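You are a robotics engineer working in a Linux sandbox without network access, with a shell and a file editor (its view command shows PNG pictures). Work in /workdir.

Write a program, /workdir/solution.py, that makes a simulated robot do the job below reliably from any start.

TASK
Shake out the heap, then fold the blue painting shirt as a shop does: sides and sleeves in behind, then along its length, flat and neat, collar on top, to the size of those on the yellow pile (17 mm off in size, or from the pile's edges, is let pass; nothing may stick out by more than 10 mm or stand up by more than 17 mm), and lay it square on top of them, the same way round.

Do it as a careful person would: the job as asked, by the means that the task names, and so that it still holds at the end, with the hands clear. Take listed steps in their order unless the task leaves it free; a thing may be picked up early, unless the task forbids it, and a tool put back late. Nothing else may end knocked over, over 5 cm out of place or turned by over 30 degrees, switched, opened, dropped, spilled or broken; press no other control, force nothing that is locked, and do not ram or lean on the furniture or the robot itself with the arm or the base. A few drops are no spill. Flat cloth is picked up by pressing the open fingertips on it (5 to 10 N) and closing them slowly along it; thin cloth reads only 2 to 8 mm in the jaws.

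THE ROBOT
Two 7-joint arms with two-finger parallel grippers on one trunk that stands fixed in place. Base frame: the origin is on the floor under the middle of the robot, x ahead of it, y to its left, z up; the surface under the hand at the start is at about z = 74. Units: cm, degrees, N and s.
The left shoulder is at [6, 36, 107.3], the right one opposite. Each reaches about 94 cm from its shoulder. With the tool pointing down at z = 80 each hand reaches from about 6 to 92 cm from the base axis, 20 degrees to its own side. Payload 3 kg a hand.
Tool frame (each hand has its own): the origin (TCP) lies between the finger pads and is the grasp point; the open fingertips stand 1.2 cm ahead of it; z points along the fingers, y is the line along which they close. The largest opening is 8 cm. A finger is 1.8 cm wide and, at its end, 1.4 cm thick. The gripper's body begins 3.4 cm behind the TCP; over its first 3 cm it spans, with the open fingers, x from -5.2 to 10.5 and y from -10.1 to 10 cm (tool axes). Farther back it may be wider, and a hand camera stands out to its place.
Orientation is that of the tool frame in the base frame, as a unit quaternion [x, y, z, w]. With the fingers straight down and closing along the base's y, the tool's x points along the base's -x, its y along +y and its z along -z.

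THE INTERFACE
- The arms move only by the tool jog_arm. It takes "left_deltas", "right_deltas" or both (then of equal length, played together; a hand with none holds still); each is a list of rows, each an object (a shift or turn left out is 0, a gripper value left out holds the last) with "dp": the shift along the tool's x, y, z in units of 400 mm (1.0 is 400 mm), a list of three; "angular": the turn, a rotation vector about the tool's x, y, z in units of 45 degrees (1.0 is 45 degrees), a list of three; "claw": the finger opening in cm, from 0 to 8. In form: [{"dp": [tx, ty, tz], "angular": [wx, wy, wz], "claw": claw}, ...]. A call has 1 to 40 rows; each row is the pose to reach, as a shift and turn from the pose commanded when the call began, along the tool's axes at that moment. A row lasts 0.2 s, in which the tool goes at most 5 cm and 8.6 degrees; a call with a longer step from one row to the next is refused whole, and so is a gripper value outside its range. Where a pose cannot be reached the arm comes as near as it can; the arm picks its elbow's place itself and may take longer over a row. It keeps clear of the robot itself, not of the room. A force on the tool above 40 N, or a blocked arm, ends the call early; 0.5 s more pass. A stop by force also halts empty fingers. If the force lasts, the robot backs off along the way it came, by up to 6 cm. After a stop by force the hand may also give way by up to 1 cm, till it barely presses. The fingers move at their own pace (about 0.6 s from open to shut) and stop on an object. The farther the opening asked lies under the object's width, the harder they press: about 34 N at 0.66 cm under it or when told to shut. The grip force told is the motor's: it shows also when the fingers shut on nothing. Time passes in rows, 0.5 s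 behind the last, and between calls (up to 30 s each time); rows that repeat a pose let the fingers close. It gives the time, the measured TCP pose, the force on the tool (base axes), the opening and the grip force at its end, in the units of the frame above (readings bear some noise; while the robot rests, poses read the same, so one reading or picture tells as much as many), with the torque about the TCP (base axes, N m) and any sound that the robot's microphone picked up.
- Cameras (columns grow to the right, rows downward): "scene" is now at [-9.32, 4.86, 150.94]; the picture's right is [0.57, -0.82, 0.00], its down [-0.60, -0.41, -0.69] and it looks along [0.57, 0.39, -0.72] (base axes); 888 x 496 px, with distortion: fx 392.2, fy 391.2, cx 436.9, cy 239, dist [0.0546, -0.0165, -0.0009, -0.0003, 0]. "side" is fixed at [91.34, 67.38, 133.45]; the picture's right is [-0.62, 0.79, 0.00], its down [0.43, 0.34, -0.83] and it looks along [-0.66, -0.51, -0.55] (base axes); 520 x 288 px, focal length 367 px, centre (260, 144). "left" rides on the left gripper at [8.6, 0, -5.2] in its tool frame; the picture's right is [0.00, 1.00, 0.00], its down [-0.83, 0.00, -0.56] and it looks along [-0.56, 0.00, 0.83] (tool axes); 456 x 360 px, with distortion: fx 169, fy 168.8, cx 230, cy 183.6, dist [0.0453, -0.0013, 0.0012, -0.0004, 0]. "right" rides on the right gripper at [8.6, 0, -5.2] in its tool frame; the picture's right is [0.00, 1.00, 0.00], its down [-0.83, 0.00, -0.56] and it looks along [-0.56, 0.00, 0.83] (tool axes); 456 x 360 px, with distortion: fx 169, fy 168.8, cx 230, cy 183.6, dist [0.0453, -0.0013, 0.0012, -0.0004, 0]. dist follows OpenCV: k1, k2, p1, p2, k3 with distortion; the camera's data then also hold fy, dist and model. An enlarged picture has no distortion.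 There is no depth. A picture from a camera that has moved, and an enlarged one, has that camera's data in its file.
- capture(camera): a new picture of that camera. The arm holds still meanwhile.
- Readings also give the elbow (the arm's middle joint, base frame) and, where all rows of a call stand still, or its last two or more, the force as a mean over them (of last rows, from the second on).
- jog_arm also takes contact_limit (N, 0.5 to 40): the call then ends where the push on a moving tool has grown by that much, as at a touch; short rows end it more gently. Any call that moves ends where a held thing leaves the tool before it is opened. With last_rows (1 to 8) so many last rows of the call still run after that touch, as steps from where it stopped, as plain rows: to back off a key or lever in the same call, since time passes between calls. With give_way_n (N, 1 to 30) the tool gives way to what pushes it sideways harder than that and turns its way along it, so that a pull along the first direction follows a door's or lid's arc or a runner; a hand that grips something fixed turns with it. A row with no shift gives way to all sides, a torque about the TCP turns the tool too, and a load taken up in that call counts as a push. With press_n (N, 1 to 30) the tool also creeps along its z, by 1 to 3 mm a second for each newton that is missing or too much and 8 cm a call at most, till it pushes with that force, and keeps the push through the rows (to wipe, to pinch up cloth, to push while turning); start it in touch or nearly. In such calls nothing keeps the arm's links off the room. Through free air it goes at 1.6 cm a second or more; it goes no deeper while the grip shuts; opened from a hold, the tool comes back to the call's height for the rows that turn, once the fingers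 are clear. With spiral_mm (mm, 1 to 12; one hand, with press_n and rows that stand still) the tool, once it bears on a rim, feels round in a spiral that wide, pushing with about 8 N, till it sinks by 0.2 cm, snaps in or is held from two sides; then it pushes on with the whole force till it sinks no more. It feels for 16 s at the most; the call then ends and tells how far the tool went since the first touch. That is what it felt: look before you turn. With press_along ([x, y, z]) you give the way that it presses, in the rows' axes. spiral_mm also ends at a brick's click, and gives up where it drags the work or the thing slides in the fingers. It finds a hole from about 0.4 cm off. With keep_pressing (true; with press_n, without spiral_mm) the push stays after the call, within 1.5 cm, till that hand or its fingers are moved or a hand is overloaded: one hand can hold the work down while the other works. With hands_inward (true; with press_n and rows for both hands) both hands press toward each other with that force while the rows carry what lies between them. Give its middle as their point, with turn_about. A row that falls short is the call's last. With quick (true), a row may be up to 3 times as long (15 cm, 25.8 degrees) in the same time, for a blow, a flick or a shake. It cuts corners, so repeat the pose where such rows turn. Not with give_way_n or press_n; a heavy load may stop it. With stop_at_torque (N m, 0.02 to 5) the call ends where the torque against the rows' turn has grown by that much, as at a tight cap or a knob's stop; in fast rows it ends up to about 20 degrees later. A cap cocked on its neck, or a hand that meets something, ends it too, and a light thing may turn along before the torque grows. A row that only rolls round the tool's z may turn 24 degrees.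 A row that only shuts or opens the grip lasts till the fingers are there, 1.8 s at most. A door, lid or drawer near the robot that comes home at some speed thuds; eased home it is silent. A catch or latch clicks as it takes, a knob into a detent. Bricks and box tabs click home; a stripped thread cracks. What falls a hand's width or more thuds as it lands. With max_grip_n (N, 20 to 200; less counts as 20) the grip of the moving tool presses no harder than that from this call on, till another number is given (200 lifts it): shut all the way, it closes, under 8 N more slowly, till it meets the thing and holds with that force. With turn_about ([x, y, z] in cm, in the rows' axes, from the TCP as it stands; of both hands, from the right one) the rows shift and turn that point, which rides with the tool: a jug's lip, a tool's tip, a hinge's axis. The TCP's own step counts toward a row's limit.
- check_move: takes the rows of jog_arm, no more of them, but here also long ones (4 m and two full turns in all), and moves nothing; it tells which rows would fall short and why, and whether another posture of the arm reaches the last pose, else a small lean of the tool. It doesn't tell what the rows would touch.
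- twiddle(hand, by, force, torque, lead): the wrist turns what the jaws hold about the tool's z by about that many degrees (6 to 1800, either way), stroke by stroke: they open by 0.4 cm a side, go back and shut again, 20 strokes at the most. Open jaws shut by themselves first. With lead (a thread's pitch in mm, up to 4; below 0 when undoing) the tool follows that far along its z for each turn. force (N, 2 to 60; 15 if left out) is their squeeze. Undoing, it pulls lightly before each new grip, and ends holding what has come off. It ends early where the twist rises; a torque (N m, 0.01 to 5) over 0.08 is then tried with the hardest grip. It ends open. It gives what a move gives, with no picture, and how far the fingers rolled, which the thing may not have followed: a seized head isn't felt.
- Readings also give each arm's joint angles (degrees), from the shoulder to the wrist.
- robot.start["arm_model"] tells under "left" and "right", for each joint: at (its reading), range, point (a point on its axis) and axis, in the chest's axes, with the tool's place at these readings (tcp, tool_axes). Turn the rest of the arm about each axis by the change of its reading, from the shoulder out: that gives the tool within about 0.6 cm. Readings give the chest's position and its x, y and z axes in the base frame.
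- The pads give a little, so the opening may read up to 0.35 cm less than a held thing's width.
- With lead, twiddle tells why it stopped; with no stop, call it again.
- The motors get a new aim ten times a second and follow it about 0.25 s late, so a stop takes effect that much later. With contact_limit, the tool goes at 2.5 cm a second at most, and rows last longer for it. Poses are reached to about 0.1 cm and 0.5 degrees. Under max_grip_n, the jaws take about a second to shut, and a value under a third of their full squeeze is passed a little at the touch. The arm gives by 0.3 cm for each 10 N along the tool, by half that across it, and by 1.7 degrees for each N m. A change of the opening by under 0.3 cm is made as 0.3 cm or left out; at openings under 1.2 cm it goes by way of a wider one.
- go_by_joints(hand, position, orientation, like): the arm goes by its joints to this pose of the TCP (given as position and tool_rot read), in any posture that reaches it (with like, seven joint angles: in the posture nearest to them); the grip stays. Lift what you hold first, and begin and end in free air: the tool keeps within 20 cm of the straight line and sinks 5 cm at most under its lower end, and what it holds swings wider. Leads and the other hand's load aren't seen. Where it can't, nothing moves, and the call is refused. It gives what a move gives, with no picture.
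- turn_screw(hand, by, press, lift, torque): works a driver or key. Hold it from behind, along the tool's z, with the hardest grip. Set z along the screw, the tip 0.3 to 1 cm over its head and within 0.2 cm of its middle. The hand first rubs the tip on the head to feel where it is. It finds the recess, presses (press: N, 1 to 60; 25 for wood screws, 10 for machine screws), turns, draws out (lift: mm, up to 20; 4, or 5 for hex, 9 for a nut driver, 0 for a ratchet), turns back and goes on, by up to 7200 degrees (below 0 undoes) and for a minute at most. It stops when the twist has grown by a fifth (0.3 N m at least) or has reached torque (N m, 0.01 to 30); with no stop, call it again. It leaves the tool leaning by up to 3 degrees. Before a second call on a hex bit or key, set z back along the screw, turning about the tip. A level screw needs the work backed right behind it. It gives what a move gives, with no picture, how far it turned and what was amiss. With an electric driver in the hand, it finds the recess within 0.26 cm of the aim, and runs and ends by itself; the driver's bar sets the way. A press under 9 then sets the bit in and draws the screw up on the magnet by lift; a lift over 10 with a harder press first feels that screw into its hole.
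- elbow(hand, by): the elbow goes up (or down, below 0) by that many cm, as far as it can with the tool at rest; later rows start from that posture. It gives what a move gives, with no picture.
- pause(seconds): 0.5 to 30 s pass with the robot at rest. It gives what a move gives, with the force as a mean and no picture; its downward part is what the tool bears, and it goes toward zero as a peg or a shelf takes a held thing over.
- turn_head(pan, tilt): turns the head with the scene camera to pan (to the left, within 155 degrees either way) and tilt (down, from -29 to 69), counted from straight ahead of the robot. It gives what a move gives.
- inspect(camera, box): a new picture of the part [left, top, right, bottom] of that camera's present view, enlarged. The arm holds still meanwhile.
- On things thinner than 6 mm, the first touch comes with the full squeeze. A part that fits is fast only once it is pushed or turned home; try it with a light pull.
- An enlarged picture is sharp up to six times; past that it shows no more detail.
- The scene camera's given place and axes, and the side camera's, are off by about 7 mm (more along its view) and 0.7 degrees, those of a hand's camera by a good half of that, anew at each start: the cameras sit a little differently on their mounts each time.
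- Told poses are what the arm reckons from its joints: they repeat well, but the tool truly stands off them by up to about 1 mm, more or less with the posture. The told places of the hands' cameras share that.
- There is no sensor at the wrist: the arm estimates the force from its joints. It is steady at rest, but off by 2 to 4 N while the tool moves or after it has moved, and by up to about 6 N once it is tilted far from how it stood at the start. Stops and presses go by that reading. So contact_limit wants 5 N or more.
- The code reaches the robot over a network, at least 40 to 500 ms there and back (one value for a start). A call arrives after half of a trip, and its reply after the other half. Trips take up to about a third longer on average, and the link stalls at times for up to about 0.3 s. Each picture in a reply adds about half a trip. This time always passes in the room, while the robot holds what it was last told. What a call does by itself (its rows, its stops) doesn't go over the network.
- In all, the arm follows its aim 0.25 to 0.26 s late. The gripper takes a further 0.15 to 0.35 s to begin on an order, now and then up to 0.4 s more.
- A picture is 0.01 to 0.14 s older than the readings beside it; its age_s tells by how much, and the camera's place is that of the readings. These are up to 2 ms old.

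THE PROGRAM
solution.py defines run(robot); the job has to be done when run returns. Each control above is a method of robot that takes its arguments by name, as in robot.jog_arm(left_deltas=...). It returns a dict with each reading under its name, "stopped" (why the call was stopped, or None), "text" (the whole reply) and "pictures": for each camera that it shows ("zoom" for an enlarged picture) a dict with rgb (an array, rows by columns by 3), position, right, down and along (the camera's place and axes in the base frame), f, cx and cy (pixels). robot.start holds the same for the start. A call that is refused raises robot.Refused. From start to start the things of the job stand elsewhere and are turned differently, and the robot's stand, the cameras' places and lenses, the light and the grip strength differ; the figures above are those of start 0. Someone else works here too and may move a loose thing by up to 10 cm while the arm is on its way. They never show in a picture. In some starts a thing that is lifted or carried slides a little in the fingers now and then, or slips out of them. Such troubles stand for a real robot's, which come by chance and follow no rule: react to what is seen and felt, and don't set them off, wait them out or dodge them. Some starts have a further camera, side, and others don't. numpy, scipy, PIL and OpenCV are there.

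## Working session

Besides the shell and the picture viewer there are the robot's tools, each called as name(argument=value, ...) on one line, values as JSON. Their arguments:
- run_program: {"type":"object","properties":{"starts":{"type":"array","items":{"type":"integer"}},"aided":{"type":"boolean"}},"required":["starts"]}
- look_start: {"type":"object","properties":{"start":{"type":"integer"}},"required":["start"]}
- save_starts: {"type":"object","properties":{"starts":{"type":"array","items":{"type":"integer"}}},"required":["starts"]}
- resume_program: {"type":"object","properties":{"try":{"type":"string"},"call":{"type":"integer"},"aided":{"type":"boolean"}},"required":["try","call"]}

Start 0 reads:
time_s: 0.0
left_position: [46.2, 48.58, 109.49]
left_tool_rot: [-0.001, 1.0, 0.0, 0.0]
left_contact_force: [0.0, 0.0, 0.0]
left_ft_torque: [0.0, 0.0, 0.0]
left_grip_width: 8.0
left_finger_force: 0.0
left_joint angles: [-14.4, -23.1, -2.7, 139.1, -1.1, 64.0, -16.3]
left_elbow: [1.21, 35.2, 139.61]
right_position: [40.85, 3.53, 110.91]
right_tool_rot: [-0.001, 1.0, 0.0, 0.0]
right_contact_force: [0.0, 0.0, 0.0]
right_ft_torque: [0.0, 0.0, 0.0]
right_grip_width: 8.0
right_finger_force: 0.0
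right_joint angles: [42.1, -5.1, 6.3, 118.7, 0.6, 66.3, 48.1]
right_elbow: [9.4, -31.69, 139.49]
chest position: [0.0, -0.0, 107.32]
chest axes: [[1.0, 0.0, 0.0], [0.0, 1.0, 0.0], [0.0, 0.0, 1.0]]
head pan, tilt: [34.4, 46.3]
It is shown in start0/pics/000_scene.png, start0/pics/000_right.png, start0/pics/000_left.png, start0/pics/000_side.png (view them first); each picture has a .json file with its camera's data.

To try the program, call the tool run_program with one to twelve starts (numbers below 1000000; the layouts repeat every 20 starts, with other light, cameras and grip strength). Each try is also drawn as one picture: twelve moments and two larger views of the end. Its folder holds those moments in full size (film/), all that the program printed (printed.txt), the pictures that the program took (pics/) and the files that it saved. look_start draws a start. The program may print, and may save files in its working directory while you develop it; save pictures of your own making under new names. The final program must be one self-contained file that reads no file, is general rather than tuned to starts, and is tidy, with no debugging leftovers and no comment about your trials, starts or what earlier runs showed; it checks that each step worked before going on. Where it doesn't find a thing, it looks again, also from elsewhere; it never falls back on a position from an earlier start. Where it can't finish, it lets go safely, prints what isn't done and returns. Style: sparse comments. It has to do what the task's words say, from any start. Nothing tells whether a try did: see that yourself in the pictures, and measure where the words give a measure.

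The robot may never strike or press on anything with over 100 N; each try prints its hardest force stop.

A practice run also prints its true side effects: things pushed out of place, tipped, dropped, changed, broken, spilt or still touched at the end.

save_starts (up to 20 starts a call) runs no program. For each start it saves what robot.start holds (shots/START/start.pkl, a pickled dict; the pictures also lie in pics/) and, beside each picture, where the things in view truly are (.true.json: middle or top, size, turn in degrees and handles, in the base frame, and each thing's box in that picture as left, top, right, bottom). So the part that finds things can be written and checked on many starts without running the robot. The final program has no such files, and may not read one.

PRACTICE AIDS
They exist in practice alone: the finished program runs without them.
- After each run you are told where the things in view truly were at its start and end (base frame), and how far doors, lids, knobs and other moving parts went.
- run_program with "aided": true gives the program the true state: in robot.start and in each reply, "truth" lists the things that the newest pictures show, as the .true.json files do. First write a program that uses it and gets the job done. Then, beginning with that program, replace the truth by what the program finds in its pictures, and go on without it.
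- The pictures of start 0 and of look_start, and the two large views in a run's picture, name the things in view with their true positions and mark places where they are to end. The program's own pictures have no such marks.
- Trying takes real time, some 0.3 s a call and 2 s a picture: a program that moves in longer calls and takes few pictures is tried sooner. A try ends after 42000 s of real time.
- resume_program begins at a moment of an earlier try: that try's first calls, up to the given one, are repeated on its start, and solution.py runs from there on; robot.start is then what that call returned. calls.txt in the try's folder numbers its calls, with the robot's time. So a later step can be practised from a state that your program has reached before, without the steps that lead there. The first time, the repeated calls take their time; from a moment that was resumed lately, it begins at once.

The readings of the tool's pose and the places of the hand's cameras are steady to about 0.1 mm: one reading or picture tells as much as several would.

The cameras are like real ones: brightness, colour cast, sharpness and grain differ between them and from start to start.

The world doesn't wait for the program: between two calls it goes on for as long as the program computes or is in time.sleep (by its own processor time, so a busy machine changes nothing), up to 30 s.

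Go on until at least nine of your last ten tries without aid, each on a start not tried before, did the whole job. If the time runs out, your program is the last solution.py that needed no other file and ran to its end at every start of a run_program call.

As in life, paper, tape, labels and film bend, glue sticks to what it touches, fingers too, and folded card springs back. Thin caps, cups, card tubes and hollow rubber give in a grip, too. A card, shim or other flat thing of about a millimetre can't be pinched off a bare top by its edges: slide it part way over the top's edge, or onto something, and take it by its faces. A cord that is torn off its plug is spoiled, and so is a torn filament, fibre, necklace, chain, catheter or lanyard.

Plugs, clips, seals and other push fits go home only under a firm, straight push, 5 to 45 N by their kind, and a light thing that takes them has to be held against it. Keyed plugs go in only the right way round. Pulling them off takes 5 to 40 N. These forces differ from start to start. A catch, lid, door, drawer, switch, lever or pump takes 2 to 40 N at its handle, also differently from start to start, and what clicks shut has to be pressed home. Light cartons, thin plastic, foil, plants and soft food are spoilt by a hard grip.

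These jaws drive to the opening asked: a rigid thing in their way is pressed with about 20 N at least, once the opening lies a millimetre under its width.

```bash
cd /workdir; ls -laR . | head -50; nproc; free -g; python3 -V
```

```text
.:
total 16
drwxr-xr-x  4 agent agent 4096 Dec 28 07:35 .
drwxr-xr-x 22 root  root  4096 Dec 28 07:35 ..
drwxr-xr-x  2 agent agent 4096 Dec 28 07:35 pics
drwxr-xr-x  3 agent agent 4096 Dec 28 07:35 start0

./pics:
total 8
drwxr-xr-x 2 agent agent 4096 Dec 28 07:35 .
drwxr-xr-x 4 agent agent 4096 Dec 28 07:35 ..

./start0:
total 12
drwxr-xr-x 3 agent agent 4096 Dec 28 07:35 .
drwxr-xr-x 4 agent agent 4096 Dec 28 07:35 ..
drwxr-xr-x 2 agent agent 4096 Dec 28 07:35 pics

./start0/pics:
total 1416
drwxr-xr-x 2 agent agent   4096 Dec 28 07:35 .
drwxr-xr-x 3 agent agent   4096 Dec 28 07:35 ..
-rw-r--r-- 1 agent agent    273 Jan  1  1970 000_left.json
-rw-r--r-- 1 agent agent 244794 Jan  1  1970 000_left.png
-rw-r--r-- 1 agent agent    272 Jan  1  1970 000_right.json
-rw-r--r-- 1 agent agent 224628 Jan  1  1970 000_right.png
-rw-r--r-- 1 agent agent    274 Jan  1  1970 000_scene.json
-rw-r--r-- 1 agent agent 685280 Jan  1  1970 000_scene.png
-rw-r--r-- 1 agent agent    196 Jan  1  1970 000_side.json
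-rw-r--r-- 1 agent agent 262516 Jan  1  1970 000_side.png
2
               total        used        free      shared  buff/cache   available
Mem:               3           0           3           0           0           3
Swap:              0           0           0
Python 3.13.15
```

View /workdir/start0/pics/000_scene.png

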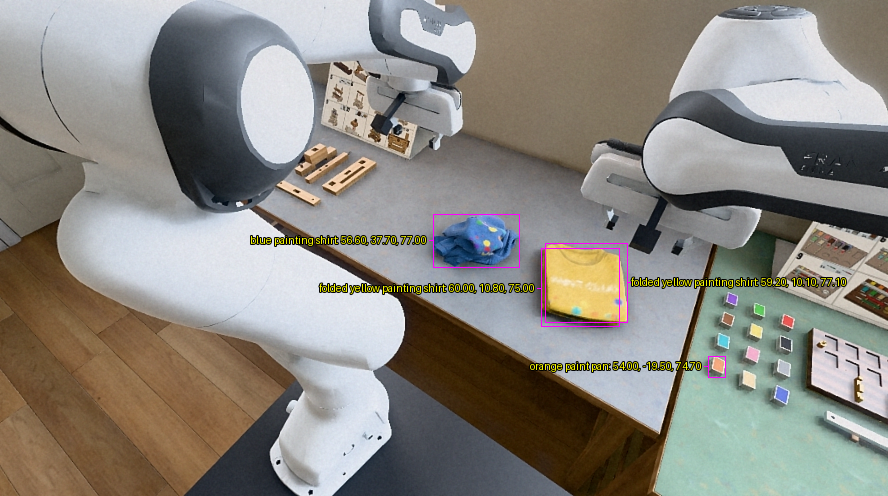

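View /workdir/start0/pics/000_right.png

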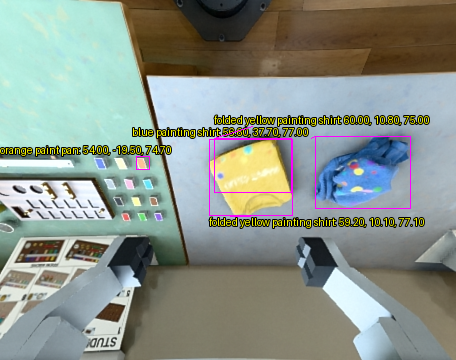

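View /workdir/start0/pics/000_left.png

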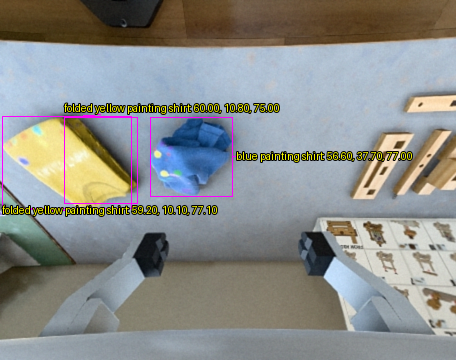

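View /workdir/start0/pics/000_side.png

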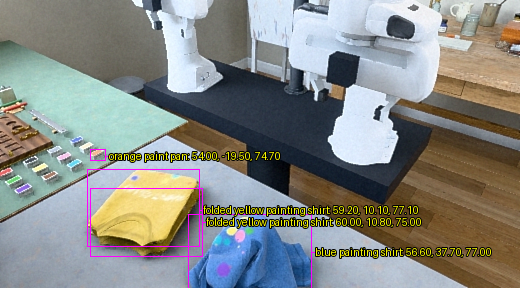

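save_starts(starts=[0,1,2,3,4,5,6,7,8,9,10,11,12,13,14,15,16,17,18,19])

```text
shots/0: start.pkl, pics/000_scene.true.json, pics/000_right.true.json, pics/000_left.true.json, pics/000_side.true.json
shots/1: start.pkl, pics/000_scene.true.json, pics/000_right.true.json, pics/000_left.true.json, pics/000_side.true.json
shots/2: start.pkl, pics/000_scene.true.json, pics/000_right.true.json, pics/000_left.true.json, pics/000_side.true.json
shots/3: start.pkl, pics/000_scene.true.json, pics/000_right.true.json, pics/000_left.true.json, pics/000_side.true.json
shots/4: start.pkl, pics/000_scene.true.json, pics/000_right.true.json, pics/000_left.true.json, pics/000_side.true.json
shots/5: start.pkl, pics/000_scene.true.json, pics/000_right.true.json, pics/000_left.true.json, pics/000_side.true.json
shots/6: start.pkl, pics/000_scene.true.json, pics/000_right.true.json, pics/000_left.true.json, pics/000_side.true.json
shots/7: start.pkl, pics/000_scene.true.json, pics/000_right.true.json, pics/000_left.true.json, pics/000_side.true.json
shots/8: start.pkl, pics/000_scene.true.json, pics/000_right.true.json, pics/000_left.true.json, pics/000_side.true.json
shots/9: start.pkl, pics/000_scene.true.json, pics/000_right.true.json, pics/000_left.true.json, pics/000_side.true.json
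shots/10: start.pkl, pics/000_scene.true.json, pics/000_right.true.json, pics/000_left.true.json, pics/000_side.true.json
shots/11: start.pkl, pics/000_scene.true.json, pics/000_right.true.json, pics/000_left.true.json, pics/000_side.true.json
shots/12: start.pkl, pics/000_scene.true.json, pics/000_right.true.json, pics/000_left.true.json, pics/000_side.true.json
shots/13: start.pkl, pics/000_scene.true.json, pics/000_right.true.json, pics/000_left.true.json, pics/000_side.true.json
shots/14: start.pkl, pics/000_scene.true.json, pics/000_right.true.json, pics/000_left.true.json, pics/000_side.true.json
shots/15: start.pkl, pics/000_scene.true.json, pics/000_right.true.json, pics/000_left.true.json, pics/000_side.true.json
shots/16: start.pkl, pics/000_scene.true.json, pics/000_right.true.json, pics/000_left.true.json, pics/000_side.true.json
shots/17: start.pkl, pics/000_scene.true.json, pics/000_right.true.json, pics/000_left.true.json, pics/000_side.true.json
shots/18: start.pkl, pics/000_scene.true.json, pics/000_right.true.json, pics/000_left.true.json, pics/000_side.true.json
shots/19: start.pkl, pics/000_scene.true.json, pics/000_right.true.json, pics/000_left.true.json, pics/000_side.true.json
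```

```bash
cd /workdir; cat start0/pics/*.json; pip list 2>/dev/null
```

```text
{"position": [37.59, 48.57, 114.56], "right": [-0.0017, 1.0, -0.0008], "down": [0.8273, 0.0017, 0.5617], "along": [0.5617, 0.0003, -0.8273], "f": 169.0, "cx": 230.0, "cy": 183.6, "fy": 168.8, "dist": [0.0453, -0.0013, 0.0012, -0.0004, 0], "model": "radial", "age_s": 0.044}{"position": [32.24, 3.59, 116.01], "right": [-0.0015, 1.0, -0.0004], "down": [0.8275, 0.0014, 0.5615], "along": [0.5615, 0.0006, -0.8275], "f": 169.0, "cx": 230.0, "cy": 183.6, "fy": 168.8, "dist": [0.0453, -0.0013, 0.0012, -0.0004, 0], "model": "radial", "age_s": 0.017}{"position": [-9.32, 4.86, 150.94], "right": [0.5655, -0.8247, 0.0], "down": [-0.5959, -0.4086, -0.6914], "along": [0.5702, 0.391, -0.7225], "f": 392.2, "cx": 436.9, "cy": 239.0, "fy": 391.2, "dist": [0.0546, -0.0165, -0.0009, -0.0003, 0], "model": "radial", "age_s": 0.021}{"position": [91.34, 67.38, 133.45], "right": [-0.6155, 0.7881, 0.0], "down": [0.4346, 0.3395, -0.8342], "along": [-0.6574, -0.5135, -0.5515], "f": 366.8, "cx": 260.0, "cy": 144.0, "age_s": 0.029}
```

```bash
cd /workdir; ls shots/0 shots/0/pics; cat shots/0/pics/000_scene.true.json; echo; python3 -c "
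import pickle
d=pickle.load(open('shots/0/start.pkl','rb'))
for k,v in d.items():
    if k=='pictures':
        for c,p in v.items(): print(c,{a:(b if a!='rgb' else b.shape) for a,b in p.items()})
    else: print(k,':',v)
"; python3 -c "
import numpy, scipy, cv2, PIL; print(numpy.__version__, scipy.__version__, cv2.__version__, PIL.__version__)
import pkgutil; print([m.name for m in pkgutil.iter_modules() if 'site-packages' in str(m.module_finder)])"; which gcc g++ cc
```

```text
shots/0:
pics
start.pkl

shots/0/pics:
000_left.json
000_left.png
000_left.true.json
000_right.json
000_right.png
000_right.true.json
000_scene.json
000_scene.png
000_scene.true.json
000_side.json
000_side.png
000_side.true.json
{"time_s": 0.0, "things": [{"name": "blue painting shirt", "centre": [56.6, 37.7, 77.0], "corners": [[47.1, 39.5, 74.3], [58.0, 28.9, 74.9], [67.4, 37.6, 75.1], [52.6, 49.1, 74.8]], "top_z": 83.8, "own_corners": [[63.7, 38.5, 74.2], [58.2, 37.9, 74.1], [53.0, 47.9, 74.1], [62.6, 30.2, 74.1]], "lies_open": 0.2, "neck": [48.0, 40.4, 74.4], "box": [433, 214, 519, 267]}, {"name": "folded yellow painting shirt", "centre": [59.2, 10.1, 77.1], "size": [18.9, 22.9, 2.1], "yaw": -67.0, "tilt": 0, "foot_top_z": [76.1, 78.2], "box": [545, 243, 627, 322]}, {"name": "folded yellow painting shirt", "centre": [60.0, 10.8, 75.0], "size": [18.9, 22.9, 2.1], "yaw": -70.0, "tilt": 0, "foot_top_z": [73.8, 76.2], "box": [541, 248, 619, 326]}, {"name": "orange paint pan", "centre": [54.0, -19.5, 74.7], "size": [2.0, 3.2, 1.5], "yaw": -89.0, "tilt": 0, "foot_top_z": [74.0, 75.5], "box": [708, 356, 725, 377]}]}
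stopped : None
text : time_s: 0.0
left_position: [46.2, 48.58, 109.49]
left_tool_rot: [-0.001, 1.0, 0.0, 0.0]
left_contact_force: [0.0, 0.0, 0.0]
left_ft_torque: [0.0, 0.0, 0.0]
left_grip_width: 8.0
left_finger_force: 0.0
left_joint angles: [-14.4, -23.1, -2.7, 139.1, -1.1, 64.0, -16.3]
left_elbow: [1.21, 35.2, 139.61]
right_position: [40.85, 3.53, 110.91]
right_tool_rot: [-0.001, 1.0, 0.0, 0.0]
right_contact_force: [0.0, 0.0, 0.0]
right_ft_torque: [0.0, 0.0, 0.0]
right_grip_width: 8.0
right_finger_force: 0.0
right_joint angles: [42.1, -5.1, 6.3, 118.7, 0.6, 66.3, 48.1]
right_elbow: [9.4, -31.69, 139.49]
chest position: [0.0, -0.0, 107.32]
chest axes: [[1.0, 0.0, 0.0], [0.0, 1.0, 0.0], [0.0, 0.0, 1.0]]
head pan, tilt: [34.4, 46.3]
time_s : 0.0
left_position : [46.2, 48.58, 109.49]
left_tool_rot : [-0.001, 1.0, 0.0, 0.0]
left_contact_force : [0.0, 0.0, 0.0]
left_ft_torque : [0.0, 0.0, 0.0]
left_grip_width : 8.0
left_finger_force : 0.0
left_joint angles : [-14.4, -23.1, -2.7, 139.1, -1.1, 64.0, -16.3]
left_elbow : [1.21, 35.2, 139.61]
right_position : [40.85, 3.53, 110.91]
right_tool_rot : [-0.001, 1.0, 0.0, 0.0]
right_contact_force : [0.0, 0.0, 0.0]
right_ft_torque : [0.0, 0.0, 0.0]
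right_grip_width : 8.0
right_finger_force : 0.0
right_joint angles : [42.1, -5.1, 6.3, 118.7, 0.6, 66.3, 48.1]
right_elbow : [9.4, -31.69, 139.49]
chest position : [0.0, -0.0, 107.32]
chest axes : [[1.0, 0.0, 0.0], [0.0, 1.0, 0.0], [0.0, 0.0, 1.0]]
head pan, tilt : [34.4, 46.3]
scene {'position': array([ -9.32,   4.86, 150.94]), 'right': array([ 0.5655, -0.8247,  0.    ]), 'down': array([-0.5959, -0.4086, -0.6914]), 'along': array([ 0.5702,  0.391 , -0.7225]), 'f': 392.2, 'cx': 436.9, 'cy': 239.0, 'fy': 391.2, 'dist': array([ 0.0546, -0.0165, -0.0009, -0.0003,  0.    ]), 'model': 'radial', 'age_s': 0.021, 'rgb': (496, 888, 3)}
right {'position': array([ 32.24,   3.59, 116.01]), 'right': array([-1.5e-03,  1.0e+00, -4.0e-04]), 'down': array([0.8275, 0.0014, 0.5615]), 'along': array([ 5.615e-01,  6.000e-04, -8.275e-01]), 'f': 169.0, 'cx': 230.0, 'cy': 183.6, 'fy': 168.8, 'dist': array([ 0.0453, -0.0013,  0.0012, -0.0004,  0.    ]), 'model': 'radial', 'age_s': 0.017, 'rgb': (360, 456, 3)}
left {'position': array([ 37.59,  48.57, 114.56]), 'right': array([-1.7e-03,  1.0e+00, -8.0e-04]), 'down': array([0.8273, 0.0017, 0.5617]), 'along': array([ 5.617e-01,  3.000e-04, -8.273e-01]), 'f': 169.0, 'cx': 230.0, 'cy': 183.6, 'fy': 168.8, 'dist': array([ 0.0453, -0.0013,  0.0012, -0.0004,  0.    ]), 'model': 'radial', 'age_s': 0.044, 'rgb': (360, 456, 3)}
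side {'position': array([ 91.34,  67.38, 133.45]), 'right': array([-0.6155,  0.7881,  0.    ]), 'down': array([ 0.4346,  0.3395, -0.8342]), 'along': array([-0.6574, -0.5135, -0.5515]), 'f': 366.8, 'cx': 260.0, 'cy': 144.0, 'age_s': 0.029, 'rgb': (288, 520, 3)}
arm_model : {'left': {'at': [-14.41, -23.12, -2.72, 139.08, -1.13, 64.04, -16.35], 'range': [[-164.0, 164.0], [-99.0, 99.0], [-164.0, 164.0], [6.0, 174.0], [-164.0, 164.0], [-33.0, 179.0], [-209.0, 119.0]], 'point': [[6.0, 36.0, 0.0], [6.0, 36.0, 0.0], [-6.02, 32.91, 29.06], [1.22, 35.18, 32.3], [37.76, 46.1, 22.9], [37.76, 46.1, 22.9], [46.2, 48.58, 12.19]], 'axis': [[0.0, 0.0, -1.0], [-0.2488, 0.9685, 0.0], [0.3803, 0.0977, -0.9197], [-0.2908, 0.9566, -0.0186], [-0.8625, -0.2537, 0.4379], [-0.2825, 0.9593, -0.0008], [0.0, 0.0009, 1.0]], 'slides': [False, False, False, False, False, False, False], 'tcp': [46.2, 48.57, 2.19], 'tool_axes': [[-1.0, -0.0011, 0.0], [-0.0011, 1.0, -0.0009], [0.0, -0.0009, -1.0]]}, 'right': {'at': [42.1, -5.07, 6.3, 118.75, 0.6, 66.31, 48.06], 'range': [[-164.0, 164.0], [-99.0, 99.0], [-164.0, 164.0], [6.0, 174.0], [-164.0, 164.0], [-33.0, 179.0], [-209.0, 119.0]], 'point': [[6.0, -36.0, 0.0], [6.0, -36.0, 0.0], [3.93, -37.87, 31.48], [9.38, -31.72, 32.2], [35.0, -3.02, 24.31], [35.0, -3.02, 24.31], [40.87, 3.53, 13.61]], 'axis': [[0.0, 0.0, 1.0], [-0.6704, 0.742, 0.0], [-0.0655, -0.0592, 0.9961], [-0.7474, 0.6643, -0.0097], [0.6111, 0.6817, -0.4021], [-0.7446, 0.6675, 0.0], [-0.0003, -0.0004, -1.0]], 'slides': [False, False, False, False, False, False, False], 'tcp': [40.87, 3.53, 3.61], 'tool_axes': [[-1.0, -0.0011, 0.0003], [-0.0011, 1.0, -0.0004], [-0.0003, -0.0004, -1.0]]}}
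2.3.5 1.16.1 4.12.0 12.3.0
['OpenGL', 'PIL', 'absl', 'etils', 'fsspec', 'glfw', 'importlib_resources', 'mujoco', 'numpy', 'scipy', 'typing_extensions', 'zipp']which: no gcc in (/usr/local/sbin:/usr/local/bin:/usr/sbin:/usr/bin:/sbin:/bin)
which: no g++ in (/usr/local/sbin:/usr/local/bin:/usr/sbin:/usr/bin:/sbin:/bin)
which: no cc in (/usr/local/sbin:/usr/local/bin:/usr/sbin:/usr/bin:/sbin:/bin)
```

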